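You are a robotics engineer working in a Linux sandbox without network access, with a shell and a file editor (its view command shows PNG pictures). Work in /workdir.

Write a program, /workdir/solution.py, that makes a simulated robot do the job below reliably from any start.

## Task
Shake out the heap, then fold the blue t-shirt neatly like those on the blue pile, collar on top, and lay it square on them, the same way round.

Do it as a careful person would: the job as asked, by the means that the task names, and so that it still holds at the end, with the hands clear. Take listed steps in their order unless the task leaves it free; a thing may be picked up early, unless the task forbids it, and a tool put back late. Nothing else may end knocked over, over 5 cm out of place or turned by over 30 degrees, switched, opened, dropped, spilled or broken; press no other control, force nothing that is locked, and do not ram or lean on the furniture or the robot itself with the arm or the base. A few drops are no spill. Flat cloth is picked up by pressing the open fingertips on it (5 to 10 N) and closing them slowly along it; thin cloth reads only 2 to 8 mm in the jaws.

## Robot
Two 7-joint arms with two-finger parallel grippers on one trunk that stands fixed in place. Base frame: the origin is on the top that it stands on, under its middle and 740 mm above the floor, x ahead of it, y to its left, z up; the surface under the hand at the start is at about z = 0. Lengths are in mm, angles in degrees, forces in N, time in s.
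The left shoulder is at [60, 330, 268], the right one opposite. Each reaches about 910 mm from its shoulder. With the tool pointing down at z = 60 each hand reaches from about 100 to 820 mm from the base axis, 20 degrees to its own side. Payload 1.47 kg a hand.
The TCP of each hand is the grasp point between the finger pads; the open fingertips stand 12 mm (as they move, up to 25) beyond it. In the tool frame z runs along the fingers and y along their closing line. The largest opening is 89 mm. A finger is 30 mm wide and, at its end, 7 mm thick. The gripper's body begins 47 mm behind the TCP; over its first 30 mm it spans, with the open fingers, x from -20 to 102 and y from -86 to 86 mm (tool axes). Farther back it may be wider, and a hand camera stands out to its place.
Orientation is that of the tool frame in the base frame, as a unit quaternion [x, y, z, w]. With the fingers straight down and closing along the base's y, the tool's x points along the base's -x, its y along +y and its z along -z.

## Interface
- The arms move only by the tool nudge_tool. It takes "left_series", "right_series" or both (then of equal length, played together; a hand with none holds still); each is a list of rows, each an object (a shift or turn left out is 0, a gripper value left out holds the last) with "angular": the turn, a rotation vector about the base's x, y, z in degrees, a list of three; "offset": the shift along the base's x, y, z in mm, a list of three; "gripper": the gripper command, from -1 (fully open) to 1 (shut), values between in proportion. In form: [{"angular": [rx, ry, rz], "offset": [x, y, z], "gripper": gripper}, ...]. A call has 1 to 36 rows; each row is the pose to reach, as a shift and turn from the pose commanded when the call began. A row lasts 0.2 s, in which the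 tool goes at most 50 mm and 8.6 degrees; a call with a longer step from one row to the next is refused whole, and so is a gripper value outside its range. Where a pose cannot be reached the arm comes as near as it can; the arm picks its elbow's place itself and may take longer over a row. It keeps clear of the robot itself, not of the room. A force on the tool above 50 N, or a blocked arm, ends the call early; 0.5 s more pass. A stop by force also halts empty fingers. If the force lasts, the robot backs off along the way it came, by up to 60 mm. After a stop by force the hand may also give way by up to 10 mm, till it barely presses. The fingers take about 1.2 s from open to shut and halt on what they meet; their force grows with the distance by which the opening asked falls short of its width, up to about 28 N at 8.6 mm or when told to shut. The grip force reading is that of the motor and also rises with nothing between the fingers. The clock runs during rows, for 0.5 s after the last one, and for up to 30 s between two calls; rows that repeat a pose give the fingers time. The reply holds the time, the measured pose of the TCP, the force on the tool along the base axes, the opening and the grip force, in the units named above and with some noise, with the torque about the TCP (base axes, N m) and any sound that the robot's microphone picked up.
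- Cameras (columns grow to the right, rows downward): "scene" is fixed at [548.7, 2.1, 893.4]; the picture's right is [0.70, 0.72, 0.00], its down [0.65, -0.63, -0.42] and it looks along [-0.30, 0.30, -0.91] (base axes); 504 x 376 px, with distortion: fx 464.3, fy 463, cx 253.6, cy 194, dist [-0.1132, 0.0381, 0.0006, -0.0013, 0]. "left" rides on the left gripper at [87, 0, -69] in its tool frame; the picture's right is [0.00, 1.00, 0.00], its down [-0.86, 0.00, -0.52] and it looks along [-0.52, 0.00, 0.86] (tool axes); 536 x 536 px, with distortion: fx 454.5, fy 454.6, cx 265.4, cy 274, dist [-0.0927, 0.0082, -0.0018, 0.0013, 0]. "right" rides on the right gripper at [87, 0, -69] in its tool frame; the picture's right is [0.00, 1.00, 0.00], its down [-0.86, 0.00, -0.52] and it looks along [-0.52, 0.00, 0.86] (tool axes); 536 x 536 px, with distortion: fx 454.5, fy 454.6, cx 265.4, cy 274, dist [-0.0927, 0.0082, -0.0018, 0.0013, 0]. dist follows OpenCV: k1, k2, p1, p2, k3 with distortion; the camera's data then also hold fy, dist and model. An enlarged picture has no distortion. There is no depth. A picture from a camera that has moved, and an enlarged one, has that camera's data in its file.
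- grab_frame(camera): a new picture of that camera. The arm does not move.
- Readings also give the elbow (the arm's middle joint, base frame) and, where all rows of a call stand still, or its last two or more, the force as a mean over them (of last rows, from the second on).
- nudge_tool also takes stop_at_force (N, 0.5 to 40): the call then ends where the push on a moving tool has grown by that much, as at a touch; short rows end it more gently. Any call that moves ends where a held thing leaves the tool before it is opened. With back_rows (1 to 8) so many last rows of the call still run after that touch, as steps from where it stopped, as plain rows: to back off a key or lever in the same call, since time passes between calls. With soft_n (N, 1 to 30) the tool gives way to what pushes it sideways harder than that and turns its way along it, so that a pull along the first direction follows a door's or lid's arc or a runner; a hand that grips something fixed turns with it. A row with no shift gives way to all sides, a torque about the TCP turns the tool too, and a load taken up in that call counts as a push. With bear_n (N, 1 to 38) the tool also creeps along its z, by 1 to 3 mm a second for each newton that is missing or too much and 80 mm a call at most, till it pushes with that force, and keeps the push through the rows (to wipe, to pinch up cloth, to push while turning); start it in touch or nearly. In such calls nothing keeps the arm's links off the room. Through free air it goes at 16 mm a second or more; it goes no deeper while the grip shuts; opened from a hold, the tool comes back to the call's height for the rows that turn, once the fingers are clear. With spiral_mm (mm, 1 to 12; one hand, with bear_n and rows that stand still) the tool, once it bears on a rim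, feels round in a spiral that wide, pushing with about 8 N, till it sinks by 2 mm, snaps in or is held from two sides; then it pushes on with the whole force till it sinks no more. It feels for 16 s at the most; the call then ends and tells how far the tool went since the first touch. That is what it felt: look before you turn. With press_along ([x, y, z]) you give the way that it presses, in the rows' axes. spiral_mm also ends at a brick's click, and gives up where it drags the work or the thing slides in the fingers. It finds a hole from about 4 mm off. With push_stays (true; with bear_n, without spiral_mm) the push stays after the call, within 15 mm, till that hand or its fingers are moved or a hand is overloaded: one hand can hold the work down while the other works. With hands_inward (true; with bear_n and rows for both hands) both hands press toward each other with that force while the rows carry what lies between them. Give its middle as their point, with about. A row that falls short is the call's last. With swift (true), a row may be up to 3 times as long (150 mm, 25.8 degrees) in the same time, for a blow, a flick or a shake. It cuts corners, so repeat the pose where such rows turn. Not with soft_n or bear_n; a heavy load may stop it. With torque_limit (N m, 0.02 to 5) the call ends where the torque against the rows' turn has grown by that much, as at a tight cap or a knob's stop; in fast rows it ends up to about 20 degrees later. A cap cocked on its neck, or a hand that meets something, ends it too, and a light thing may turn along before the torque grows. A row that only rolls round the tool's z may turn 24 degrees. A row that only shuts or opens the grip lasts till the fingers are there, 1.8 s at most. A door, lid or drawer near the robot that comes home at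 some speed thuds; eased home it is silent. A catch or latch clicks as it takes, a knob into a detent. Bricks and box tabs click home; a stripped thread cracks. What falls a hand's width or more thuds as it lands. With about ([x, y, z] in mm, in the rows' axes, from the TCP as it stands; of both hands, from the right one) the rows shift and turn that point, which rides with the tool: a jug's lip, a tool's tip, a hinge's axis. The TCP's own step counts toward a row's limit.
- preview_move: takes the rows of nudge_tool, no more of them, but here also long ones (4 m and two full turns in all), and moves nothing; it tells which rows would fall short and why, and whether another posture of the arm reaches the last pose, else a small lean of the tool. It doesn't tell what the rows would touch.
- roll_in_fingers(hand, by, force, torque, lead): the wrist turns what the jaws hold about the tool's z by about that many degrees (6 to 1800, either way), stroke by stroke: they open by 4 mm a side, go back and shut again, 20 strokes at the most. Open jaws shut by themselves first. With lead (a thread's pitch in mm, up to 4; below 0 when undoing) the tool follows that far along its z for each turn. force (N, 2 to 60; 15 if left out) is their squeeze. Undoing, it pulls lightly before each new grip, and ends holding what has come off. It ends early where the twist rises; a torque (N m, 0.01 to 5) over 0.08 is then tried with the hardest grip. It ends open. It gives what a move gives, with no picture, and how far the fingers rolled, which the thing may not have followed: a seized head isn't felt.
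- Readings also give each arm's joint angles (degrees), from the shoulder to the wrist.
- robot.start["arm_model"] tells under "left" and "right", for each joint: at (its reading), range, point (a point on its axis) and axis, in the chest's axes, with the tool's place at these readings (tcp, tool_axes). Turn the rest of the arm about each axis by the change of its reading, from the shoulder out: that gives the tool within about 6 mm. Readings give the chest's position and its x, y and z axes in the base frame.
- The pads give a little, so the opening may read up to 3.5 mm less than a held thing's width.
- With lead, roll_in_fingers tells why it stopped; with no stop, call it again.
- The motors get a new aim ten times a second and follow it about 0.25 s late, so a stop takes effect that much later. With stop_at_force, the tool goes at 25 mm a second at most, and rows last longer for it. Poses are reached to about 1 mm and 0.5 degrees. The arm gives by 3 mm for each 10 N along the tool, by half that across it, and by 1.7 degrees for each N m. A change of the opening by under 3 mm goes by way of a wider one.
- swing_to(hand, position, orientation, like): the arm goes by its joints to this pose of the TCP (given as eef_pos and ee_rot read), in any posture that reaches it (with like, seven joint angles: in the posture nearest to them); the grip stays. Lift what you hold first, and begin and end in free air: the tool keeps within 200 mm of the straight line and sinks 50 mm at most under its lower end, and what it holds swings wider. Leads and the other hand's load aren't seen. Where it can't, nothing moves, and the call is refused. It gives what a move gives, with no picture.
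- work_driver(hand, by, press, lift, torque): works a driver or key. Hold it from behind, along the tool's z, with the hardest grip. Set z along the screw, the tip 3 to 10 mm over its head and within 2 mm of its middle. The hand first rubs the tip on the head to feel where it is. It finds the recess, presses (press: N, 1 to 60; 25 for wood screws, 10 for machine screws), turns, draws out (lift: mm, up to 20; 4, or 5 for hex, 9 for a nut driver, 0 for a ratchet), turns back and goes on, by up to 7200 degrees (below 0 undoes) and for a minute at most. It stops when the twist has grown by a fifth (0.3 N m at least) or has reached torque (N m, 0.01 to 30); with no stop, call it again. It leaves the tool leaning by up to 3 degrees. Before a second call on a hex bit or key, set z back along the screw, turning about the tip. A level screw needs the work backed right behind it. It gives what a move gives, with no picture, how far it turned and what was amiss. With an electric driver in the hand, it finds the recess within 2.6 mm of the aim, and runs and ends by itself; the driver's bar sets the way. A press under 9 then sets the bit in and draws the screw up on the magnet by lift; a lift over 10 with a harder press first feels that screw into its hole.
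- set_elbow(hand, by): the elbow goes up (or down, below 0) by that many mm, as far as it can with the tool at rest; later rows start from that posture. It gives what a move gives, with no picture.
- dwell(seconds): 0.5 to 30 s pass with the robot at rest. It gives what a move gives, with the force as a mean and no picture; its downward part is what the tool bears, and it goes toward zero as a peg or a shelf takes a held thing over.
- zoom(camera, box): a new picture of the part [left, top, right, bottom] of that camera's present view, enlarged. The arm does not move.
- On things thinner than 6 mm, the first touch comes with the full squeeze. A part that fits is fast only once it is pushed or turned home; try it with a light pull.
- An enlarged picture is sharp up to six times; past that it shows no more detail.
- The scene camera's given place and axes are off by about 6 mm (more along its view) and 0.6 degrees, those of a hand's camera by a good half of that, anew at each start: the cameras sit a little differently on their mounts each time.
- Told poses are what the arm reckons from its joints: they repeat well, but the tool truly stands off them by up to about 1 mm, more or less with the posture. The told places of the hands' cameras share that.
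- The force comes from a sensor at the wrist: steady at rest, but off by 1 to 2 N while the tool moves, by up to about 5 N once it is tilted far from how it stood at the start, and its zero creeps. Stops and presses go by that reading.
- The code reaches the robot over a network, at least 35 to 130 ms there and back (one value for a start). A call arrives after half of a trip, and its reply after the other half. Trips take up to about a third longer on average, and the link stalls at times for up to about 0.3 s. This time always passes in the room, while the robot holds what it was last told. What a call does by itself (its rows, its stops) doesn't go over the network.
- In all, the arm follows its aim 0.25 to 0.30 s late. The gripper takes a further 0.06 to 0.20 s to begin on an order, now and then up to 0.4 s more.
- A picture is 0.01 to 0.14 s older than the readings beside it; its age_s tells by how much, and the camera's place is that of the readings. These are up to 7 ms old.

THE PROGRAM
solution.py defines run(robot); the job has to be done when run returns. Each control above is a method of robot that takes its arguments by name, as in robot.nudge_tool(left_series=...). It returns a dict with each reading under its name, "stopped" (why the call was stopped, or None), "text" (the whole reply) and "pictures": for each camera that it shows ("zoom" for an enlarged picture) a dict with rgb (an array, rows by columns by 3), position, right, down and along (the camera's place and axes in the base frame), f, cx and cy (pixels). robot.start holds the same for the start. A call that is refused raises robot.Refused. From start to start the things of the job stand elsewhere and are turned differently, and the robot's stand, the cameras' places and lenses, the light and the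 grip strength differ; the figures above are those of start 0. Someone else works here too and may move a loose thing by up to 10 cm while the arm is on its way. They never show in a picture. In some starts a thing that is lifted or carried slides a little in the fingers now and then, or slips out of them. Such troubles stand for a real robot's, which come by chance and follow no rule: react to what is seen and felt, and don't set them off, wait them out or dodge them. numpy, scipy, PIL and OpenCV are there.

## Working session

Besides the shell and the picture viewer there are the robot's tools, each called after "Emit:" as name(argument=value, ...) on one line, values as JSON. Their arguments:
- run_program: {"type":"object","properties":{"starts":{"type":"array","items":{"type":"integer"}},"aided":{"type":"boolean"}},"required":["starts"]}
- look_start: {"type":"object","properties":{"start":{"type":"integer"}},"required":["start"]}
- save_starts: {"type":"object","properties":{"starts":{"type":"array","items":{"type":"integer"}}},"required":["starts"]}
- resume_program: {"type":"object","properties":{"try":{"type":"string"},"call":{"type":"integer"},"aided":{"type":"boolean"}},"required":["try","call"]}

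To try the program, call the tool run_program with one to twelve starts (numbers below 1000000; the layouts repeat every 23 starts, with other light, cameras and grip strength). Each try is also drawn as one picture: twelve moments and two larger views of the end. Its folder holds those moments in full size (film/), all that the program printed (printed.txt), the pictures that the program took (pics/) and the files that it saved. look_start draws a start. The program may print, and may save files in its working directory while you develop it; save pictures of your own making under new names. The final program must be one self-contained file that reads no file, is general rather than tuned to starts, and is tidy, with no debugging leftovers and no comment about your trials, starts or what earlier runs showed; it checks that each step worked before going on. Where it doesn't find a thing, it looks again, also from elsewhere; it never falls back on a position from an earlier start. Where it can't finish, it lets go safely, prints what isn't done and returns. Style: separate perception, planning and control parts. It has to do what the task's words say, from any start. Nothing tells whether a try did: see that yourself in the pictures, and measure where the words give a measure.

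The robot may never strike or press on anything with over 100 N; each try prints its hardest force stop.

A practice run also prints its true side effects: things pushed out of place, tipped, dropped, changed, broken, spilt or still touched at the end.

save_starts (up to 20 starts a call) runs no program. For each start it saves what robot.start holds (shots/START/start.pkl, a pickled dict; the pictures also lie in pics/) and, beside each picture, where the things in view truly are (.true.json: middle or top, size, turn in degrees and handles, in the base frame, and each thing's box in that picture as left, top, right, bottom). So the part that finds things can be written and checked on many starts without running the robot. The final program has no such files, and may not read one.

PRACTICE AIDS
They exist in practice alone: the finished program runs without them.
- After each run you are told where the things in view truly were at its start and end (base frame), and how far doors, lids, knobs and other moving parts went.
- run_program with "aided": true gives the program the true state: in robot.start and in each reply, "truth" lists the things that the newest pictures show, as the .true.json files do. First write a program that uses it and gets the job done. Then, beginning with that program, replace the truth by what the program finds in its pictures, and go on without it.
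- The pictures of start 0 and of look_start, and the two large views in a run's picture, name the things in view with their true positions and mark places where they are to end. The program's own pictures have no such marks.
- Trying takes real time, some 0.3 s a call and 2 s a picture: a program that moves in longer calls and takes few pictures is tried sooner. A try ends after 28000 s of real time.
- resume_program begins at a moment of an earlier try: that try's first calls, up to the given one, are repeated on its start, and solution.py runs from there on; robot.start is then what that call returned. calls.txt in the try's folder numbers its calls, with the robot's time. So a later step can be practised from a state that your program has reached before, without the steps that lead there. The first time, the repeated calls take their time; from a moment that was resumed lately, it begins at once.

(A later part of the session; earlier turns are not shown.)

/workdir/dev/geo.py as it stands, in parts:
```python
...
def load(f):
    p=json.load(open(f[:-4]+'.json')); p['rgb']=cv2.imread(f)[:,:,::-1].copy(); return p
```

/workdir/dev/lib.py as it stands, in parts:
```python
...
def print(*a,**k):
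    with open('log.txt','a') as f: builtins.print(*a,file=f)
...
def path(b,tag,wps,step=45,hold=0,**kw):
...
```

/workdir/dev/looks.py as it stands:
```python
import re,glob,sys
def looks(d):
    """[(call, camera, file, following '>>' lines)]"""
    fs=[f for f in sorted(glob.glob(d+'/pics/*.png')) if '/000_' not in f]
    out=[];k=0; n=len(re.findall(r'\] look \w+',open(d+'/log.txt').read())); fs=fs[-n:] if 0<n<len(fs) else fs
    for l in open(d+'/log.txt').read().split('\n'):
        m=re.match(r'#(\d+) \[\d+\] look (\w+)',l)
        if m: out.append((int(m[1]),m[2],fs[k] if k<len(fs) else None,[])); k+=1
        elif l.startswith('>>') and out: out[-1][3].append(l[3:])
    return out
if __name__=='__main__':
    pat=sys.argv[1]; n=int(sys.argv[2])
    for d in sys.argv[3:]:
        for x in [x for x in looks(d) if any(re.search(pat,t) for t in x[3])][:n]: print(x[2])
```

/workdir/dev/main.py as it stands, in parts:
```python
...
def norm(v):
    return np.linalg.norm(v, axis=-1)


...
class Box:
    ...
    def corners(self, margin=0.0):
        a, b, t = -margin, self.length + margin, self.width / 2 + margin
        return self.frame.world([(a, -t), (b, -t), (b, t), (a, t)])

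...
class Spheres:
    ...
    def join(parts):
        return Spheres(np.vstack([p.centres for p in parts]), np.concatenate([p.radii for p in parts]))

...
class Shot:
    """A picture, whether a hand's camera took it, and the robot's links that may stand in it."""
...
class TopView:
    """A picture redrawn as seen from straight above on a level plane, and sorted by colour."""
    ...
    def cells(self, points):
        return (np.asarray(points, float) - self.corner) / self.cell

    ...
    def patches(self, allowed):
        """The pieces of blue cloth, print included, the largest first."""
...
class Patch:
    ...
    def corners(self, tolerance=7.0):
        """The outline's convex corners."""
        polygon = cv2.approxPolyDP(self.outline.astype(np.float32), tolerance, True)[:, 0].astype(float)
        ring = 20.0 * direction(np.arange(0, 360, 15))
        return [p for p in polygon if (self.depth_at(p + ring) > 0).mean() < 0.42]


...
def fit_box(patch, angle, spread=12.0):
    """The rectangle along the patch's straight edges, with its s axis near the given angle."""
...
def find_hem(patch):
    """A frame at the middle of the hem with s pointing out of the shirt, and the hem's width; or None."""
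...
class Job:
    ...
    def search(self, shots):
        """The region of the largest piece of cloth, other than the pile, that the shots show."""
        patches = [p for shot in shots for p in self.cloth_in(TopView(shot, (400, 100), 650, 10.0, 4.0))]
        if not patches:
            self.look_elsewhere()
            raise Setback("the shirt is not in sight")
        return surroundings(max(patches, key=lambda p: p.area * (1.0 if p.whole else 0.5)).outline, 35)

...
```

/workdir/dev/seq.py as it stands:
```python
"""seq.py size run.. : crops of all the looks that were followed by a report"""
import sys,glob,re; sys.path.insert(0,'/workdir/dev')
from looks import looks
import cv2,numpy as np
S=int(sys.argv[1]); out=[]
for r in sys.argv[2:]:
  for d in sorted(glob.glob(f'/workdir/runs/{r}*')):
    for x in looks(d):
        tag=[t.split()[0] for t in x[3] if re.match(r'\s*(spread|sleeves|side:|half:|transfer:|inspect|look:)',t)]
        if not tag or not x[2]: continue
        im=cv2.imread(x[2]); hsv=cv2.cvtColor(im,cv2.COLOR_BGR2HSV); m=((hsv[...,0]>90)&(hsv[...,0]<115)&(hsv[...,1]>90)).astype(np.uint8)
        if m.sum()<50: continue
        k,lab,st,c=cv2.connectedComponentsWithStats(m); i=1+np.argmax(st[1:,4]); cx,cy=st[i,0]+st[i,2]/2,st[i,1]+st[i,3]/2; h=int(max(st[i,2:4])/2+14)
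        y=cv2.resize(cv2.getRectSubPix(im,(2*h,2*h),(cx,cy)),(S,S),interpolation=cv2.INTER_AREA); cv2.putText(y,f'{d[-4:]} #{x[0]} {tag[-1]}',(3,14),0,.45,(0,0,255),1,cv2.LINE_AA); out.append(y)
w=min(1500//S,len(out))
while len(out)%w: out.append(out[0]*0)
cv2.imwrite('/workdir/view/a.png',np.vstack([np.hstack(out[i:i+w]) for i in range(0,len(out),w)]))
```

View /workdir/view/a.png

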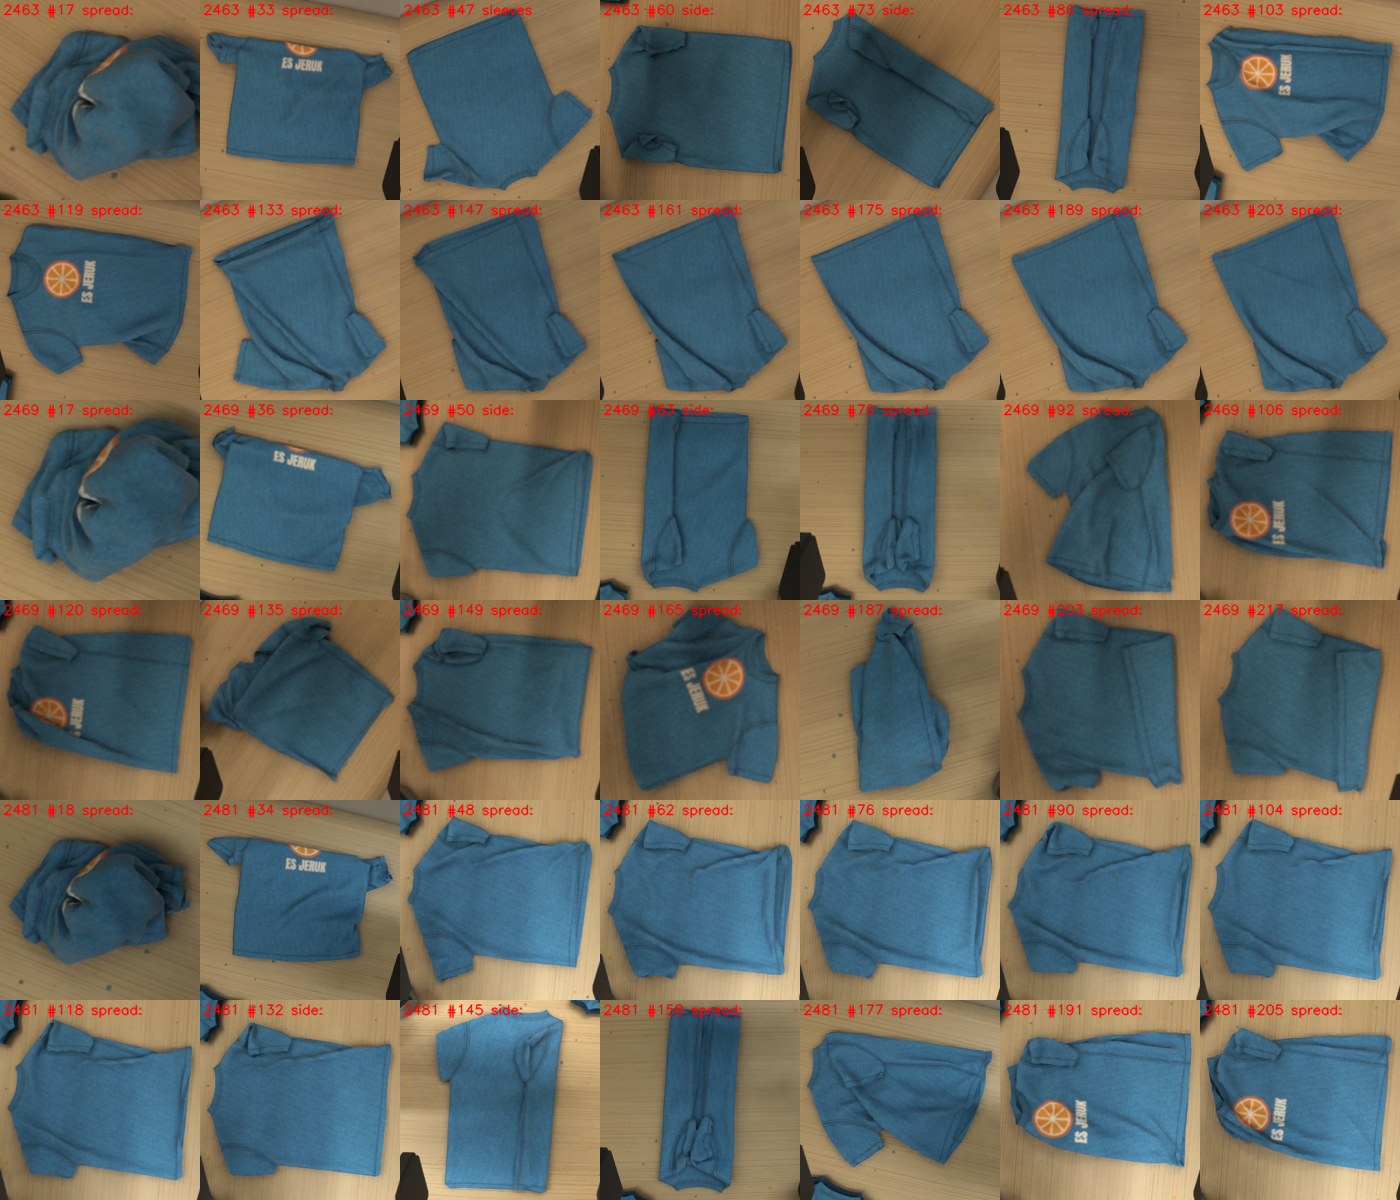

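```bash
cd /workdir/dev; python3 seq.py 185 044_start2473 044_start2476 044_start2464; cp ../view/a.png ../view/b.png; grep -v "plan\|look" ../runs/044_start2473/log.txt | sed -n 8,60p | cut -c1-200
```

```text
#12 [39] t=17.4 swing   l[259, 405, 375] g88.8 F0 r[388, 45, 324] g88.8 F0 l dq1 [-20, -80, 0, 152, 0, 76, 0] 
#14 [42] t=18.9 nudge 3  l[374, 386, 376] g88.8 F0 r[388, 45, 324] g88.8 F0 
>> pile [298. 426.] 135.1 218 179 33
>> places 0 [([243.0, 295.0], np.float64(322.5), 22), ([223.0, 217.0], np.float64(315.0), 8)] [0.0, 0.0]
#16 [58] t=24.1 swing   l[479, 171, 375] g88.8 F0 r[389, 45, 324] g88.8 F0 l dq1 [20, -28, 0, 131, 0, 46, 0] 
#17 [60] t=25.2 swing   l[479, 171, 375] g88.8 F0 r[458, 3, 239] g88.8 F0 r dq1 [40, 9, 0, 103, 0, 67, 108] 
>> spread: area 28 hem None print True
#19 [63] t=27.4 nudge 1  l[479, 171, 375] g34.0 F0 r[457, 4, 239] g34.0 F0 
#20 [65] t=28.9 swing   l[490, 273, 169] g34.0 F0 r[458, 4, 239] g34.0 F0 l dq3 [10, -2, -3, 130, 0, 52, 12] 
#21 [70] t=34.6 swing   l[490, 273, 169] g34.0 F0 r[502, 44, 169] g34.0 F0 r dq2 [38, 24, 1, 94, 0, 61, -144] 
#24 [88] t=36.1 nudge 4  l[491, 273, 30] g34.0 F2 r[504, 45, 31] g34.0 F0 
#25 [145] t=38.5 nudge 9 ['bear_n'] l[492, 272, 29] g2.5 F6 r[504, 46, 28] g2.5 F6 
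>> pinch {'left': 2.5, 'right': 2.5}
#26 [198] t=41.5 nudge 11  l[530, 294, 446] g2.0 F0 r[318, 15, 445] g2.0 F0 
#27 [250] t=45.8 nudge 5 ['stop_at_force'] l[584, 361, 448] g2.0 F1 r[268, -51, 448] g0.8 F1 J[2.2, 18.4, -8.2, 56.3, 2.4, 105.8, -40.4][48.1, -20.3, 3.8, 100.5, 1.2, 99.9, -92.7] ['stopped in row 5 (
#28 [304] t=50.0 nudge 12 ['swift'] l[581, 357, 448] g2.0 F1 r[270, -46, 449] g0.8 F0 
#29 [379] t=54.5 nudge 15  l[731, 242, 36] g2.0 F1 r[421, -162, 34] g0.8 F0 
#30 [401] t=57.0 nudge 6  l[730, 243, 164] g30.5 F1 r[420, -161, 164] g30.0 F1 
#31 [403] t=59.1 swing   l[690, 329, 239] g30.5 F0 r[420, -162, 164] g30.0 F0 l dq0 [0, 32, 0, 70, 0, 77, -28] 
#32 [406] t=61.5 swing   l[690, 329, 239] g30.5 F0 r[503, 46, 475] g30.0 F1 r dq1 [27, 18, 1, 59, 29, 92, -71] 
#33 [407] t=63.1 nudge 1  l[690, 329, 239] g30.5 F0 r[503, 46, 475] g88.5 F1 
   T {'centre': [574.0, 366.0, 26.0], 'corners': [[481.0, 371.0, 39.0], [723.0, 243.0, 10.0], [731.0, 244.0, 13.0], [585.0, 472.0, 2.0]], 'top_z': 76.0, 'own_corners': [[598.0, 419.0, 15.0], [544.0, 4
#35 [410] t=65.2 swing   l[566, 360, 375] g30.5 F0 r[503, 46, 475] g88.5 F1 l dq3 [0, -17, -2, 122, -1, 43, 1] 
#36 [412] t=67.7 nudge 1  l[566, 361, 375] g88.8 F1 r[503, 46, 475] g88.5 F1 
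>> spread: area 30 hem None print True
#38 [432] t=79.7 nudge 1  l[566, 361, 375] g33.5 F0 r[503, 46, 475] g88.5 F1 
#39 [434] t=81.8 swing   l[731, 246, 169] g33.5 F0 r[503, 46, 475] g88.5 F1 l dq2 [8, 46, -1, 58, 1, 74, 55] 
#41 [443] t=84.0 nudge 4  l[732, 247, 31] g33.5 F0 r[503, 46, 475] g88.5 F1 
#42 [466] t=86.5 nudge 9 ['bear_n'] l[732, 247, 27] g2.8 F6 r[503, 46, 475] g88.5 F1 
>> pinch {'left': 2.8}
#43 [503] t=89.3 nudge 7  l[531, 153, 31] g2.8 F2 r[503, 46, 475] g88.5 F1 
#44 [525] t=91.7 nudge 6  l[530, 153, 164] g29.5 F0 r[503, 46, 475] g88.5 F1 
#45 [528] t=94.0 swing   l[467, 310, 375] g29.5 F0 r[503, 46, 475] g88.5 F1 l dq0 [2, -37, 0, 137, 0, 48, 0] 
#46 [529] t=95.6 nudge 1  l[467, 310, 375] g88.5 F0 r[503, 46, 475] g88.5 F1 
   T {'centre': [551.0, 340.0, 24.0], 'corners': [[496.0, 440.0, 8.0], [511.0, 151.0, 8.0], [588.0, 164.0, 8.0], [611.0, 452.0, 13.0]], 'top_z': 73.0, 'own_corners': [[606.0, 419.0, 23.0], [544.0, 401
>> spread: area 34 hem None print True
#48 [533] t=98.3 nudge 1  l[467, 310, 375] g34.5 F0 r[503, 46, 475] g34.5 F1 
#49 [536] t=100.1 swing   l[576, 469, 169] g34.5 F0 r[503, 46, 475] g34.5 F1 l dq0 [-14, 15, 0, 107, 0, 57, -18] 
#50 [537] t=102.1 swing   l[575, 469, 169] g34.5 F0 r[534, 148, 169] g34.5 F1 r dq2 [43, 45, 2, 60, -1, 73, -130] 
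#53 [553] t=103.8 nudge 4  l[577, 469, 34] g34.5 F6 r[534, 148, 30] g34.5 F0 
#54 [582] t=106.2 nudge 9 ['bear_n'] l[578, 467, 33] g0.0 F5 r[535, 149, 26] g2.8 F6 
>> pinch {'left': 0.0, 'right': 2.8}
#55 [597] t=107.5 nudge 3  l[574, 470, 51] g34.0 F0 r[535, 149, 26] g2.8 F6 
#56 [607] t=108.3 nudge 1  l[577, 462, 33] g34.0 F5 r[535, 149, 26] g2.8 F6 
#57 [639] t=110.8 nudge 9 ['bear_n'] l[578, 460, 33] g8.0 F6 r[535, 149, 26] g2.8 F6 
>> pinch {'left': 8.0}
#58 [668] t=112.0 nudge 12  l[577, 467, 96] g0.0 F4 r[531, 145, 79] g2.8 F5 J[-14.2, 21.2, -0.7, 112.4, 0.2, 45.7, -18.5][43.6, 50.1, 2.7, 67.3, -2.4, 63.8, -130.1] ['stopped in row 4 (left hand): the
>> Setback: stopped in row 4 (left hand): the held thing left the tool; the commanded pose is now the measured one
#59 [701] t=113.8 nudge 1  l[575, 466, 92] g0.0 F0 r[534, 147, 54] g2.8 F0 
#60 [717] t=116.0 nudge 1  l[575, 466, 92] g34.0 F0 r[534, 147, 55] g33.5 F0 
#61 [718] t=117.3 nudge 3  l[574, 466, 165] g34.0 F0 r[534, 147, 165] g33.5 F0 
   T {'centre': [549.0, 338.0, 21.0], 'corners': [[491.0, 443.0, 1.0], [521.0, 137.0, 13.0], [576.0, 144.0, 2.0], [609.0, 457.0, 22.0]], 'top_z': 61.0, 'own_corners': [[616.0, 421.0, 19.0], [545.0, 40
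#65 [723] t=120.8 swing   l[574, 467, 164] g34.0 F0 r[534, 147, 165] g33.5 F0 l dq4 [-17, 15, 2, 108, -1, 55, -137] 
```

View /workdir/view/b.png

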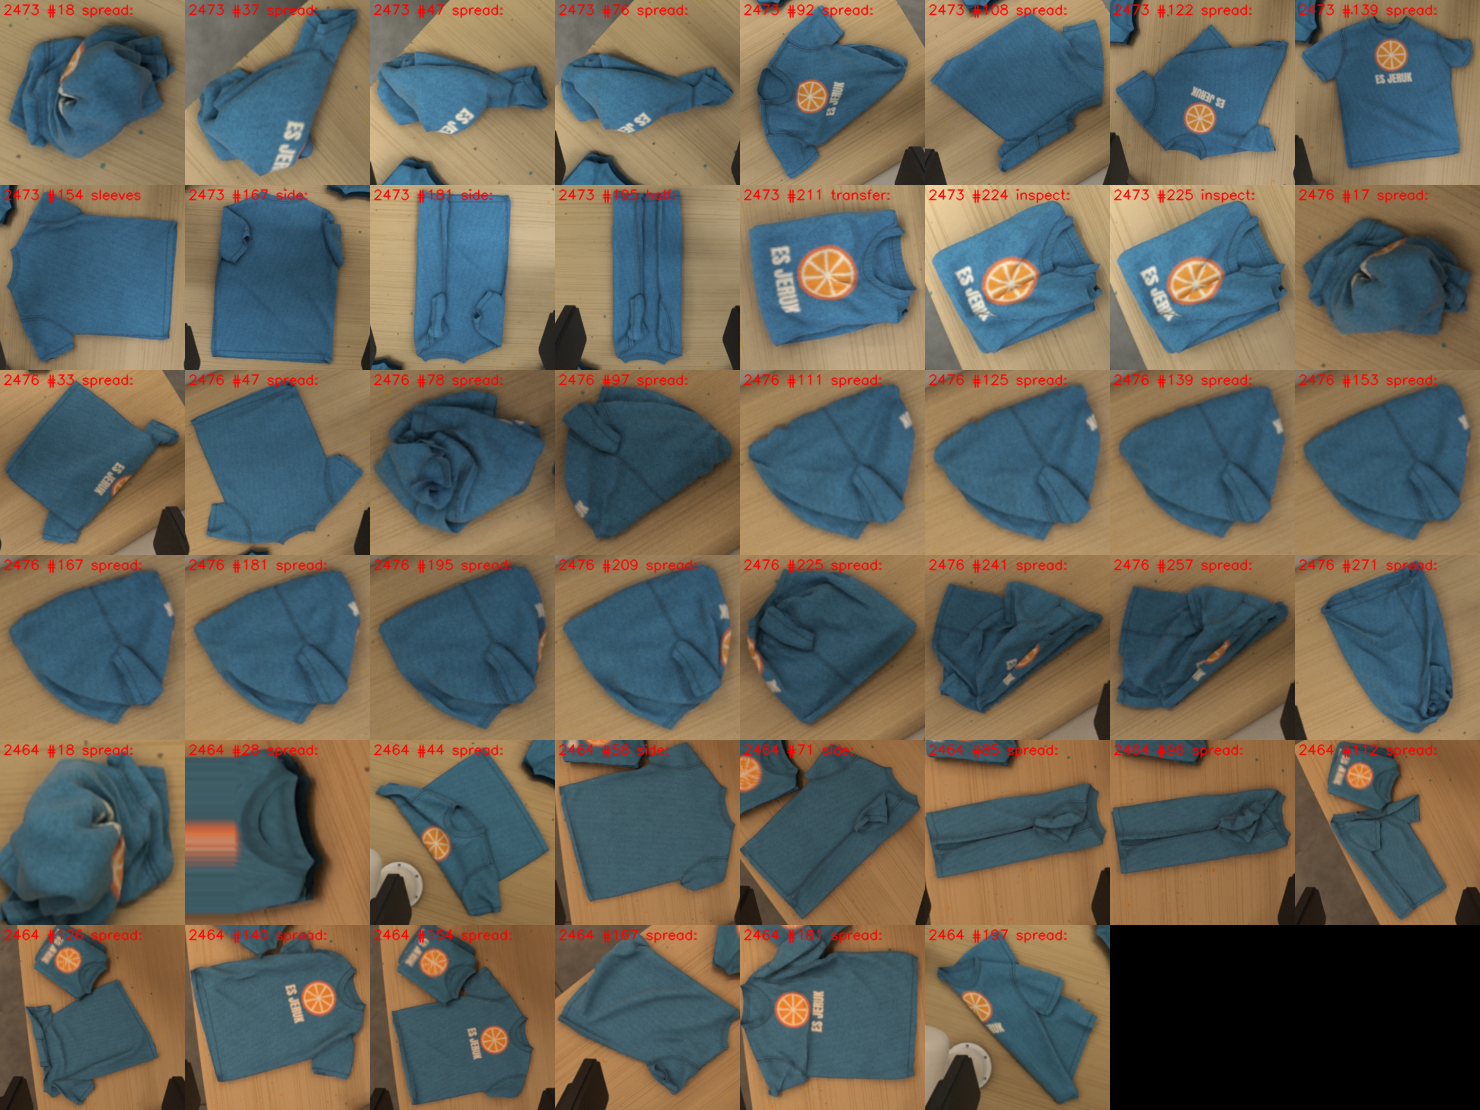

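```bash
cd /workdir/dev; cat > t_pull.py <<'EOF'
import glob,re,numpy as np,sys
for d in sorted(glob.glob('/workdir/runs/0[34]*_start*')):
    if int(d.split('/')[-1][:3])<int(sys.argv[1]): continue
    try: L=open(d+'/log.txt').read().split('\n')
    except: continue
    def P(l):
        m=re.search(r'l\[(.*?)\] g(\S+) F(\d+) r\[(.*?)\] g(\S+) F(\d+)',l); a,b=np.array(eval(m[1])),np.array(eval(m[4])); return f'{np.linalg.norm(a-b):.0f} g{m[2]}/{m[5]} F{m[3]}/{m[6]}'
    C=[l for l in L if l.startswith('#') and ' nudge' in l and 'REFUSED' not in l]
    for i,l in enumerate(C):
        if 'stop_at_force' in l and i+2<len(C) and 'swift' in C[i+1]:
            S=[x.split()[3] for x in L if x.startswith('>> spread')]
            print(d[-13:],' | '.join(P(x) for x in C[i-2:i+3]),'stop' if 'stopped' in l else '',S[:3]); break
EOF
python3 t_pull.py 36; grep -h "half: strip" ../runs/03[6-9]*/log.txt ../runs/04*/log.txt | cut -c1-130; grep -A3 "area 148" ../runs/044_start2476/log.txt | cut -c1-200
```

```text
039_start2415 224 g2.9/4.4 F5/6 | 348 g2.9/4.4 F1/1 | 486 g3.2/4.4 F2/3 | 488 g3.6/4.4 F3/3 | 486 g3.6/4.4 F2/3 stop ['28', '101', '147']
039_start2416 227 g2.9/3.2 F7/6 | 352 g2.0/2.3 F1/0 | 495 g2.0/3.2 F3/2 | 497 g2.0/3.2 F3/3 | 494 g2.0/2.9 F3/3 stop ['29', '99', '145']
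039_start2417 225 g2.8/2.8 F6/6 | 349 g2.4/2.4 F1/1 | 496 g2.8/2.8 F3/2 | 496 g2.4/2.8 F3/2 | 495 g2.4/2.8 F3/2 stop ['28', '99', '148']
039_start2419 345 g4.5/3.8 F7/6 | 348 g2.8/3.5 F0/0 | 476 g2.8/3.5 F2/2 | 476 g2.8/3.5 F3/2 | 475 g2.8/3.5 F3/2 stop ['27', '48', '100']
039_start2420 366 g2.9/3.2 F5/7 | 369 g2.3/2.9 F0/1 | 482 g2.9/3.5 F3/3 | 484 g2.9/3.2 F2/3 | 481 g2.9/3.2 F2/3 stop ['28', '46', '104']
039_start2421 223 g2.4/3.5 F6/6 | 349 g1.6/3.2 F1/0 | 491 g1.6/3.5 F3/3 | 492 g1.9/3.5 F3/4 | 489 g1.9/3.5 F3/3 stop ['28', '94', '143']
039_start2423 222 g2.3/3.7 F6/6 | 348 g2.3/3.2 F1/1 | 441 g2.3/3.7 F2/2 | 441 g2.3/3.7 F3/2 | 440 g2.3/3.7 F3/2 stop ['28', '95', '145']
039_start2424 368 g3.2/4.0 F6/6 | 371 g2.8/4.0 F1/0 | 471 g3.2/4.0 F3/3 | 471 g3.2/4.0 F3/3 | 470 g3.2/4.0 F3/3 stop ['28', '48', '92']
039_start2426 313 g3.2/4.3 F7/6 | 318 g2.8/4.1 F1/0 | 469 g3.2/4.1 F2/2 | 468 g3.2/4.1 F2/2 | 468 g3.2/4.1 F3/2 stop ['28', '46', '101']
039_start2427 223 g2.8/4.4 F6/6 | 348 g2.8/4.0 F1/1 | 488 g3.2/4.4 F3/3 | 489 g3.2/4.4 F3/3 | 487 g3.2/4.4 F3/3 stop ['28', '98', '145']
039_start2430 223 g2.3/4.0 F6/5 | 347 g2.3/3.6 F1/0 | 496 g2.3/3.6 F2/3 | 496 g2.3/4.0 F3/3 | 495 g2.3/3.6 F2/3 stop ['27', '95', '140']
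039_start2435 217 g3.2/2.9 F6/7 | 347 g3.2/2.9 F1/0 | 409 g3.2/3.2 F3/3 | 409 g3.2/3.2 F3/3 | 407 g3.5/3.2 F4/2 stop ['28', '93', '140']
042_start2424 306 g3.2/3.5 F6/6 | 427 g2.5/2.8 F1/0 | 478 g2.8/3.5 F3/3 | 478 g2.8/3.5 F3/3 | 475 g2.8/3.5 F3/2 stop ['26', '29', '35']
043_start2441 339 g4.4/2.4 F6/7 | 458 g4.4/2.4 F5/5 | 481 g2.0/2.0 F0/0 | 481 g0.0/2.0 F1/1 | 482 g0.0/2.0 F0/0 stop ['27', '41', '31']
043_start2443 408 g3.7/3.7 F6/7 | 412 g3.2/3.2 F1/1 | 477 g3.7/3.7 F3/3 | 478 g3.7/3.7 F3/2 | 474 g3.2/3.7 F3/2 stop ['27', '51', '97']
043_start2445 227 g2.7/2.7 F6/7 | 352 g2.4/2.7 F0/1 | 491 g3.7/2.7 F3/3 | 491 g3.7/2.7 F3/3 | 489 g3.7/2.7 F3/2 stop ['29', '96', '148']
043_start2448 226 g2.3/3.2 F6/6 | 351 g2.3/2.1 F1/1 | 495 g2.3/2.1 F3/3 | 496 g2.3/2.1 F3/3 | 493 g2.3/2.1 F3/3 stop ['28', '102', '137']
043_start2451 217 g4.1/3.7 F7/7 | 349 g3.7/3.7 F0/0 | 416 g3.7/3.7 F3/2 | 417 g3.7/3.7 F3/3 | 413 g3.7/3.7 F2/2 stop ['28', '90', '142']
043_start2452 219 g3.1/3.1 F6/6 | 348 g2.9/2.9 F0/0 | 415 g3.1/2.9 F2/2 | 416 g3.1/2.9 F3/3 | 415 g3.1/2.9 F2/3 stop ['28', '94', '139']
043_start2454 226 g2.4/3.2 F6/6 | 349 g1.5/3.2 F0/0 | 499 g1.3/3.2 F2/2 | 499 g1.5/3.2 F2/3 | 499 g1.5/3.2 F2/2 stop ['28', '96', '132']
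043_start2455 420 g2.9/4.9 F5/6 | 423 g2.9/4.3 F1/1 | 500 g3.2/4.9 F3/3 | 502 g3.2/4.9 F3/3 | 500 g3.2/4.9 F3/3 stop ['28', '53', '104']
043_start2457 223 g2.3/2.7 F6/7 | 355 g2.3/2.7 F1/0 | 415 g2.3/2.7 F2/2 | 415 g2.3/2.7 F2/2 | 413 g2.3/2.7 F3/3 stop ['29', '92', '154']
043_start2459 227 g2.5/3.1 F5/6 | 353 g2.0/3.1 F1/0 | 495 g2.8/3.6 F3/3 | 496 g2.8/3.6 F3/3 | 494 g2.8/3.6 F2/2 stop ['29', '95', '139']
043_start2460 223 g2.4/3.5 F7/6 | 346 g2.4/3.3 F1/0 | 491 g2.9/3.5 F3/3 | 490 g2.9/3.5 F3/3 | 490 g2.9/3.3 F3/2 stop ['28', '94', '142']
044_start2461 220 g3.6/3.2 F6/7 | 354 g3.2/3.2 F1/0 | 413 g3.6/3.2 F3/3 | 414 g3.6/3.2 F3/3 | 412 g3.6/3.2 F3/3 stop ['29', '90', '143']
044_start2462 219 g2.9/3.5 F6/7 | 352 g2.6/3.2 F1/1 | 484 g3.2/3.5 F3/3 | 485 g3.2/3.2 F3/3 | 483 g3.2/3.2 F3/2 stop ['28', '99', '141']
044_start2463 221 g2.3/4.4 F7/6 | 347 g2.1/4.4 F0/0 | 496 g3.2/4.8 F3/3 | 496 g2.8/4.8 F3/3 | 495 g2.8/4.8 F3/2 stop ['28', '98', '146']
044_start2464 253 g4.1/3.1 F6/5 | 372 g4.1/3.1 F0/1 | 454 g4.1/3.1 F3/3 | 455 g4.1/3.1 F3/3 | 454 g4.1/3.1 F4/3 stop ['28', '32', '94']
044_start2465 228 g2.9/3.6 F6/6 | 352 g2.5/3.6 F1/1 | 495 g2.9/3.6 F3/3 | 495 g2.9/3.6 F3/3 | 494 g2.9/3.6 F3/3 stop ['29', '99', '149']
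044_start2467 223 g2.8/4.3 F6/7 | 349 g2.8/4.3 F1/1 | 491 g3.1/4.3 F3/3 | 492 g3.7/4.3 F3/3 | 490 g3.7/4.3 F3/2 stop ['28', '95', '142']
044_start2469 213 g3.6/4.3 F5/5 | 345 g3.1/4.0 F1/1 | 416 g3.1/4.0 F3/3 | 415 g3.1/4.0 F3/3 | 414 g3.1/4.0 F3/3 stop ['27', '92', '140']
044_start2470 224 g2.8/4.0 F6/7 | 350 g2.8/3.5 F1/1 | 493 g2.8/4.0 F3/3 | 494 g2.8/4.0 F3/3 | 492 g2.8/3.5 F3/3 stop ['28', '101', '142']
044_start2472 221 g3.0/3.7 F7/6 | 347 g2.2/3.3 F1/1 | 491 g3.0/3.7 F3/2 | 491 g2.2/3.7 F3/2 | 491 g3.0/3.7 F2/2 stop ['27', '100', '140']
044_start2473 226 g2.5/2.5 F6/6 | 350 g2.0/2.0 F0/0 | 519 g2.0/0.8 F1/1 | 509 g2.0/0.8 F1/0 | 509 g2.0/0.8 F1/0 stop ['28', '30', '34']
044_start2476 226 g3.2/2.7 F7/6 | 351 g3.2/2.7 F0/0 | 484 g3.6/2.7 F3/3 | 487 g3.6/2.7 F3/3 | 483 g3.6/2.7 F3/2 stop ['28', '97', '148']
044_start2481 225 g2.4/4.8 F7/6 | 350 g2.4/4.5 F1/1 | 485 g3.2/4.5 F2/3 | 484 g2.9/4.5 F2/3 | 483 g2.9/4.5 F2/2 stop ['28', '95', '132']
>> half: strip 440 179 out 12 [(60, 97, 90), (130, 91, 88), (200, 88, 88), (300, 85, 86), (400, 78, 82)]
>> half: strip 439 181 out 6 [(60, 91, 83), (130, 88, 84), (200, 91, 90), (300, 92, 91), (400, 86, 87)]
>> half: strip 444 182 out 5 [(60, 95, 91), (130, 92, 90), (200, 91, 92), (300, 88, 90), (400, 83, 83)]
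>> half: strip 439 171 out 18 [(60, 90, 84), (130, 86, 83), (200, 86, 86), (300, 82, 85), (400, 76, 79)]
>> half: strip 435 174 out 6 [(60, 92, 86), (130, 87, 86), (200, 88, 87), (300, 86, 86), (400, 82, 83)]
>> half: strip 438 187 out 3 [(60, 90, 93), (130, 91, 92), (200, 96, 93), (300, 93, 93), (400, 83, 88)]
>> half: strip 438 171 out 4 [(60, 89, 82), (130, 84, 84), (200, 84, 87), (300, 86, 85), (400, 83, 80)]
>> half: strip 419 167 out 3 [(60, 84, 84), (130, 83, 83), (200, 83, 83), (300, 83, 81), (400, 73, 74)]
>> half: strip 433 178 out 4 [(60, 88, 85), (130, 87, 88), (200, 89, 90), (300, 89, 89), (400, 83, 77)]
>> half: strip 439 177 out 10 [(60, 95, 87), (130, 89, 85), (200, 87, 88), (300, 84, 87), (400, 80, 83)]
>> half: strip 438 165 out 5 [(60, 82, 84), (130, 82, 82), (200, 82, 80), (300, 81, 82), (400, 77, 79)]
>> half: strip 436 167 out 5 [(60, 82, 82), (130, 82, 83), (200, 82, 82), (300, 84, 83), (400, 78, 80)]
>> half: strip 437 186 out 8 [(60, 95, 99), (130, 92, 97), (200, 92, 93), (300, 92, 88), (400, 88, 83)]
>> half: strip 438 171 out 6 [(60, 85, 89), (130, 86, 86), (200, 86, 85), (300, 83, 84), (400, 77, 82)]
>> half: strip 440 182 out 6 [(60, 95, 91), (130, 93, 90), (200, 90, 91), (300, 86, 90), (400, 87, 88)]
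>> half: strip 439 175 out 2 [(60, 88, 87), (130, 86, 86), (200, 87, 88), (300, 87, 87), (400, 75, 85)]
>> half: strip 438 181 out 8 [(60, 90, 96), (130, 90, 94), (200, 91, 91), (300, 89, 90), (400, 82, 88)]
>> half: strip 440 177 out 6 [(60, 95, 88), (130, 90, 87), (200, 86, 88), (300, 88, 86), (400, 86, 80)]
>> half: strip 424 182 out 16 [(60, 94, 91), (130, 92, 90), (200, 90, 92), (300, 87, 89), (400, 69, 84)]
>> half: strip 438 180 out 13 [(60, 87, 86), (130, 90, 87), (200, 89, 90), (300, 90, 90), (400, 86, 85)]
>> half: strip 447 182 out 6 [(60, 89, 88), (130, 90, 87), (200, 90, 90), (300, 90, 90), (400, 87, 89)]
>> half: strip 442 183 out 9 [(60, 98, 100), (130, 93, 93), (200, 91, 89), (300, 89, 91), (400, 82, 89)]
>> half: strip 439 177 out 6 [(60, 90, 94), (130, 89, 91), (200, 88, 90), (300, 87, 82), (400, 80, 76)]
>> half: strip 443 179 out 10 [(60, 98, 92), (130, 93, 90), (200, 90, 89), (300, 87, 86), (400, 83, 82)]
>> half: strip 442 187 out 3 [(60, 90, 91), (130, 93, 90), (200, 92, 94), (300, 94, 93), (400, 91, 90)]
>> half: strip 432 175 out 17 [(60, 88, 78), (130, 85, 82), (200, 85, 86), (300, 88, 86), (400, 86, 91)]
>> half: strip 425 162 out 22 [(60, 69, 87), (130, 71, 80), (200, 96, 81), (300, 83, 78), (400, 89, 72)]
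>> half: strip 442 188 out 13 [(60, 92, 88), (130, 91, 90), (200, 92, 94), (300, 95, 94), (400, 93, 92)]
>> half: strip 438 174 out 5 [(60, 92, 87), (130, 89, 87), (200, 86, 87), (300, 86, 84), (400, 82, 82)]
>> half: strip 437 169 out 3 [(60, 87, 84), (130, 84, 84), (200, 85, 83), (300, 82, 84), (400, 80, 82)]
>> half: strip 437 181 out 6 [(60, 94, 90), (130, 90, 90), (200, 90, 91), (300, 89, 88), (400, 85, 87)]
>> half: strip 433 178 out 7 [(60, 91, 95), (130, 90, 91), (200, 88, 89), (300, 84, 86), (400, 79, 85)]
>> half: strip 437 176 out 9 [(60, 87, 88), (130, 87, 86), (200, 86, 87), (300, 88, 88), (400, 87, 84)]
>> half: strip 433 169 out 7 [(60, 87, 85), (130, 84, 86), (200, 84, 83), (300, 83, 83), (400, 81, 86)]
>> spread: area 148 hem None print False
>>   plan ('left', 'right') (0, 180) 13
#48 [526] t=93.5 nudge 1  l[374, 107, 555] g34.0 F2 r[332, -230, 240] g34.0 F0 
#49 [530] t=97.3 swing   l[249, 231, 169] g34.0 F0 r[332, -230, 240] g34.0 F1 l dq5 [75, -71, -42, 164, -39, 83, 108] 
```

```bash
cd /workdir/dev; cat t_flat.py | head -40; cat geo.py | head -30; python3 - <<'EOF'
from looks import looks
for r,c in (('044_start2476',47),('044_start2463',86)):
    print([x for x in looks('/workdir/runs/'+r) if x[0]==c])
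EOF
```

```text
import sys,glob,time,json; sys.path.insert(0,'/workdir/dev')
from main import *; from geo import load
T=[]
for f in sys.argv[1:]:
    p=load(f)
    if p['along'][2]>-.97: continue
    v=TopView(p,True,p['position'][:2],400,3.)
    ps=v.patches(norm(v.xy-[404,491])>140)
    if not ps: continue
    pa=ps[0]; im=v.rgb.astype(np.uint8)[:,:,::-1].copy(); P=lambda q:v.cells(q).round().astype(np.int32)
    cv2.polylines(im,[P(pa.outline)],True,(255,0,255)); h=find_hem(pa); txt=f"{f.split('/')[1].split('start')[1]} {f.split('/')[-1][:3]} A{pa.area/1000:.0f} {'' if pa.whole else 'CUT'} {'P' if pa.shows_print() else ''}"; t2=''
    for c in pa.corners(): cv2.circle(im,tuple(P(c)),3,(0,255,255),1)
    if h:
        cv2.line(im,tuple(P(h[0].at(0,h[1]/2))),tuple(P(h[0].at(0,-h[1]/2))),(0,0,255),2)
        if not pa.shows_print():
            s=find_spread_shirt(pa,h[0]); cv2.polylines(im,[P(s.frame.world(OUTLINE))],True,(0,255,0))
            t2=f"m{s.misfit:.1f} sl{s.sleeve_share[1]:.2f} {s.sleeve_share[-1]:.2f} L{s.hem_corner[1][0]:.0f} {s.hem_corner[-1][0]:.0f}"
            print(txt,t2,s.cuff[1].round(),s.cuff[-1].round(),s.hem_corner[1].round(),s.hem_corner[-1].round())
    im=im[::-1][45:-45,45:-45].copy(); cv2.putText(im,txt,(2,14),0,.5,(0,0,0),1,16); cv2.putText(im,t2,(2,30),0,.5,(0,0,0),1,16); T.append(im)
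while len(T)%6: T.append(T[0]*0)
cv2.imwrite('/workdir/view/a.png',np.vstack([np.hstack(T[i:i+6]) for i in range(0,len(T),6)]))
import numpy as np, cv2
def project(p,P):
    P=np.asarray(P,float); d=P-np.asarray(p['position'])
    z=d@np.asarray(p['along']); x=d@np.asarray(p['right'])/z; y=d@np.asarray(p['down'])/z
    k=p.get('dist'); r2=x*x+y*y
    ok=(z>1)&(r2<1.2)
    if k is not None:
        g=1+k[0]*r2+k[1]*r2*r2+k[4]*r2**3
        x,y=x*g+2*k[2]*x*y+k[3]*(r2+2*x*x), y*g+k[2]*(r2+2*y*y)+2*k[3]*x*y
    u=p['f']*x+p['cx']; v=p.get('fy',p['f'])*y+p['cy']
    return np.stack([np.where(ok,u,-1e4),np.where(ok,v,-1e4)],-1)
def ortho(p,x0,x1,y0,y1,res,z=0):
    xs=np.arange(x1,x0,-res); ys=np.arange(y1,y0,-res)
    X,Y=np.meshgrid(xs,ys,indexing='ij')
    uv=project(p,np.stack([X,Y,np.full_like(X,z,dtype=float)],-1)).astype(np.float32)
    im=cv2.remap(p['rgb'],uv[...,0],uv[...,1],cv2.INTER_LINEAR)
    h,w=p['rgb'].shape[:2]
    return im,(uv[...,0]>=0)&(uv[...,0]<w-1)&(uv[...,1]>=0)&(uv[...,1]<h-1)
import json
def load(f):
    p=json.load(open(f[:-4]+'.json')); p['rgb']=cv2.imread(f)[:,:,::-1].copy(); return p
[(47, 'left', '/workdir/runs/044_start2476/pics/061_left.png', ['spread: area 148 hem None print False', "  plan ('left', 'right') (0, 180) 13"])]
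[(86, 'left', '/workdir/runs/044_start2463/pics/108_left.png', ['half: strip 432 175 out 17 [(60, 88, 78), (130, 85, 82), (200, 85, 86), (300, 88, 86), (400, 86, 91)]', 'Starting over: a piece of it sticks out.', 'spread: area 74 hem None print False', "  plan ('left', 'right') (0, 0) -81", "  plan ('left', 'right') (180, 0) 13"])]
```

```bash
cd /workdir/dev; cat > t_one.py <<'EOF'
import sys; sys.path.insert(0,'/workdir/dev')
from main import *; from geo import load
T=[]
for f,half in (('044_start2476/pics/061_left',330),('044_start2463/pics/108_left',330)):
    p=load('/workdir/runs/'+f+'.png'); v=TopView(Shot(p,True),p['position'][:2],half,4.,1.0)
    pa=v.patches(np.ones(v.seen.shape,bool))[0]; im=v.rgb.astype(np.uint8)[:,:,::-1].copy(); P=lambda q:v.cells(q).round().astype(np.int32)
    cv2.polylines(im,[P(pa.outline)],True,(255,0,255)); print(pa.whole,find_hem(pa))
    for c in pa.corners(): cv2.circle(im,tuple(P(c)),3,(0,255,255),1)
    b=fit_box(pa,-45); cv2.polylines(im,[P(b.corners())],True,(0,255,0))
    T.append(im[::-1])
cv2.imwrite('/workdir/view/a.png',np.hstack(T))
EOF
python3 t_one.py
```

```text
True (Frame(origin=array([543., -73.]), angle=-47.47822516819003), np.float64(310.7104761671225))
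True None
```

View /workdir/view/a.png

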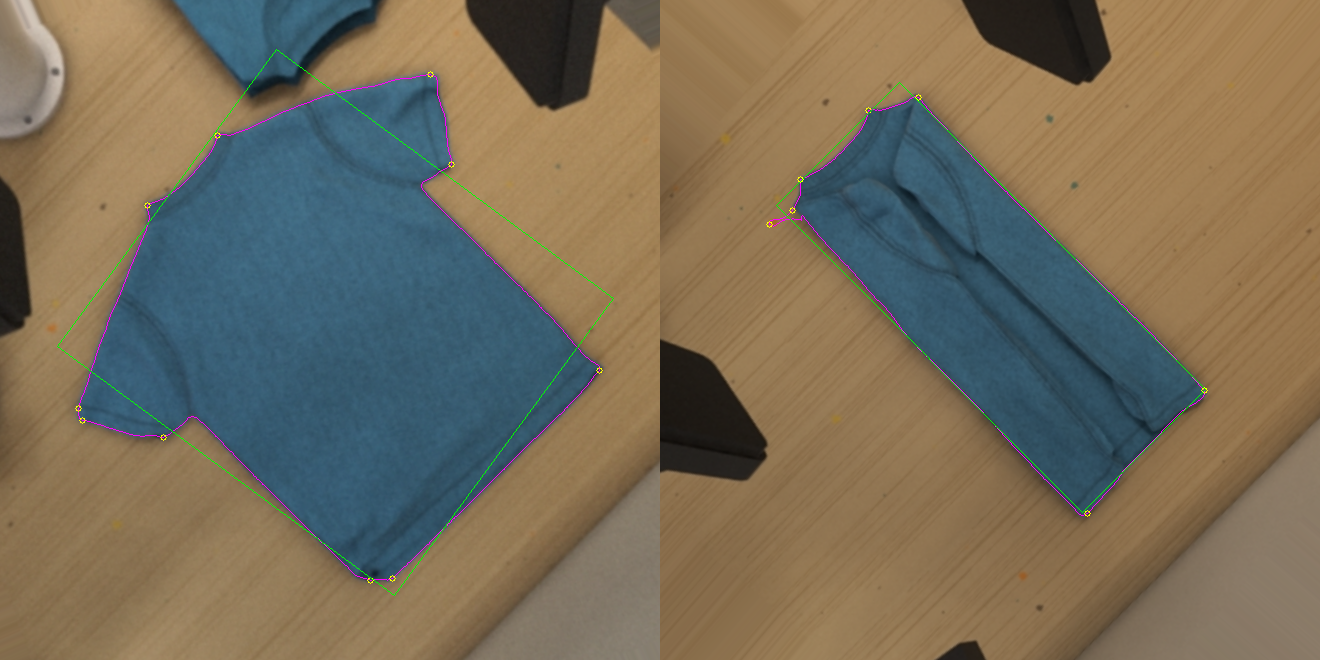

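```bash
cd /workdir/dev; grep -v "plan () ()" ../runs/044_start2464/log.txt | grep -n "   P \|>> \(spread\|Start\|Set\|half\|side\|pile\|places\)" | cut -c1-170 | head -50; echo; grep -v "   T" ../runs/044_start2465/log.txt | tail -24 | cut -c1-200
```

```text
2:   P ([623.0, -216.0, 31.0], 125.0)
20:>> pile [ 630. -220.] 35.1 217 177 31
21:>> places 0 [([595.0, -202.0], np.float64(195.0), 13), ([94.0, -405.0], np.float64(22.5), 0), ([245.0, -277.0], np.float64(52.5), -22)] [0.0, 0.0]
24:>> spread: area 28 hem None print True
44:>> spread: area 32 hem None print True
64:>> spread: area 94 hem 313 print True
83:>> spread: area 134 hem 317 print False
85:>> side: misfit 2.5 Frame(origin=array([ 244.01080014, -259.47987139]), angle=np.float64(51.65514179599222))
87:>> side: misfit 2.5 Frame(origin=array([ 244.01080014, -259.47987139]), angle=np.float64(51.65514179599222))
108:>> side: misfit 1.6 Frame(origin=array([ 241.53539393, -250.67003349]), angle=np.float64(52.40616279524329))
129:>> half: strip 425 162 out 22 [(60, 69, 87), (130, 71, 80), (200, 96, 81), (300, 83, 78), (400, 89, 72)]
130:>> Starting over: its width is not that of the pile.
131:>> spread: area 67 hem None print False
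206:>> spread: area 66 hem None print False
286:   P ([613.0, -236.0, 31.0], 90.0)
287:>> spread: area 89 hem 316 print False
310:   P ([608.0, -241.0, 31.0], 94.0)
311:>> spread: area 114 hem 302 print False
335:>> spread: area 128 hem 318 print True
359:>> spread: area 138 hem 328 print True
380:   P ([617.0, -232.0, 31.0], 91.0)
381:>> spread: area 97 hem 266 print False
411:>> spread: area 122 hem 286 print True
468:>> spread: area 80 hem None print True

#102 [1098] t=196.7 nudge 1  l[380, 509, 376] g88.7 F1 r[435, -25, 376] g88.3 F0 
#103 [1100] look right
>> transfer: bundle 232 191 out 6 emblem [122.  -4.] 7360
>>   plan ('left',) (0,) 26
#104 [1104] t=199.7 nudge 1  l[380, 509, 376] g44.5 F1 r[435, -25, 376] g88.3 F0 
#105 [1105] t=201.1 swing   l[380, 509, 376] g44.5 F1 r[435, -194, 239] g88.3 F0 r dq1 [19, -13, 0, 129, 0, 64, 0] 
#106 [1108] t=203.7 swing   l[404, 56, 168] g44.5 F0 r[435, -193, 239] g88.3 F1 l dq2 [36, -1, 2, 129, 0, 52, 81] 
#107 [1109] look left
#108 [1117] t=205.3 nudge 4  l[404, 57, 32] g44.5 F1 r[435, -193, 239] g88.3 F0 
#109 [1168] t=207.7 nudge 9 ['bear_n'] l[417, 44, 30] g4.0 F8 r[435, -193, 239] g88.3 F0 
>> pinch {'left': 4.0}
#110 [1292] t=215.7 nudge 36  l[725, 409, 56] g4.0 F1 r[435, -193, 239] g88.3 F1 
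#111 [1387] t=221.0 nudge 23  l[356, 573, 107] g4.0 F1 r[435, -193, 239] g88.3 F0 
#112 [1420] t=223.1 nudge 3 ['stop_at_force'] l[336, 588, 82] g4.0 F0 r[435, -193, 239] g88.3 F1 
#113 [1443] t=225.3 nudge 5  l[336, 589, 173] g34.8 F0 r[435, -193, 239] g88.3 F0 
#114 [1444] t=227.1 swing   l[380, 509, 376] g34.8 F1 r[435, -193, 239] g88.3 F0 l dq1 [-28, -46, 0, 142, 0, 52, 0] 
#115 [1446] t=228.7 nudge 1  l[380, 510, 375] g88.7 F2 r[435, -193, 239] g88.3 F0 
#116 [1447] look left
   P ([404.0, 536.0, 31.0], -129.0)
>> inspect: box 222 188 0.0 s 5.0 10.0 t -8.0 6.0 emblem [131.  -3.] 6073 slack 11 skew -3
#117 [1449] look left
>> inspect: box 222 188 0.0 s 5.0 10.0 t -8.0 6.0 emblem [131.  -3.] 6059 slack 12 skew -3
#118 [1451] look left
>> inspect: box 222 189 0.0 s 5.0 10.0 t -8.0 6.0 emblem [131.  -3.] 6075 slack 11 skew -3
```

```bash
cd /workdir/runs; for d in 044_*; do echo -n "${d: -4}: "; grep ">> spread" $d/log.txt | awk '{printf "%s/%s%s ", $4,$6,($8=="True"?"u":"")}'; echo; done; grep -h ">> spread" 043*/log.txt 039*/log.txt| awk '$4>88 && $4<106 {printf "%s/%s ", $4,$6}'
```

```text
2461: 29/Noneu 90/301u 143/305 
2462: 28/Noneu 99/308u 141/320 
2463: 28/Noneu 98/310u 146/303 74/None 110/Noneu 122/294u 112/298 116/307 118/313 118/326 119/321 119/318 
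2464: 28/Noneu 32/Noneu 94/313u 134/317 67/None 66/None 89/316 114/302 128/318u 138/328u 97/266 122/286u 80/Noneu 
2465: 29/Noneu 99/319u 149/301 
2467: 28/Noneu 95/297u 142/303 
2469: 27/Noneu 92/307u 140/303 72/None 112/302 109/306u 112/317u 111/266 122/None 100/Noneu 36/None 106/316 109/323 
2470: 28/Noneu 101/318u 142/304 
2472: 27/Noneu 100/310u 140/323 
2473: 28/Noneu 30/Noneu 34/Noneu 37/Noneu 98/Noneu 113/311 117/334u 132/311u 143/313 
2476: 28/Noneu 97/302u 148/None 30/None 57/298 60/308 61/307 62/303 63/296 63/304 64/303 65/308 67/Noneu 65/Noneu 76/Noneu 74/271u 96/278 
2481: 28/Noneu 95/310u 132/304 127/303 126/308 124/306 128/311 128/313 132/315 72/None 110/299 104/301u 106/307u 
97/316 96/304 102/308 90/307 94/306 96/306 90/292 93/None 95/None 104/319 92/311 95/292 94/298 101/315 99/307 99/318 100/308 104/318 94/295 95/311 92/291 101/317 98/315 95/283 93/307 
```

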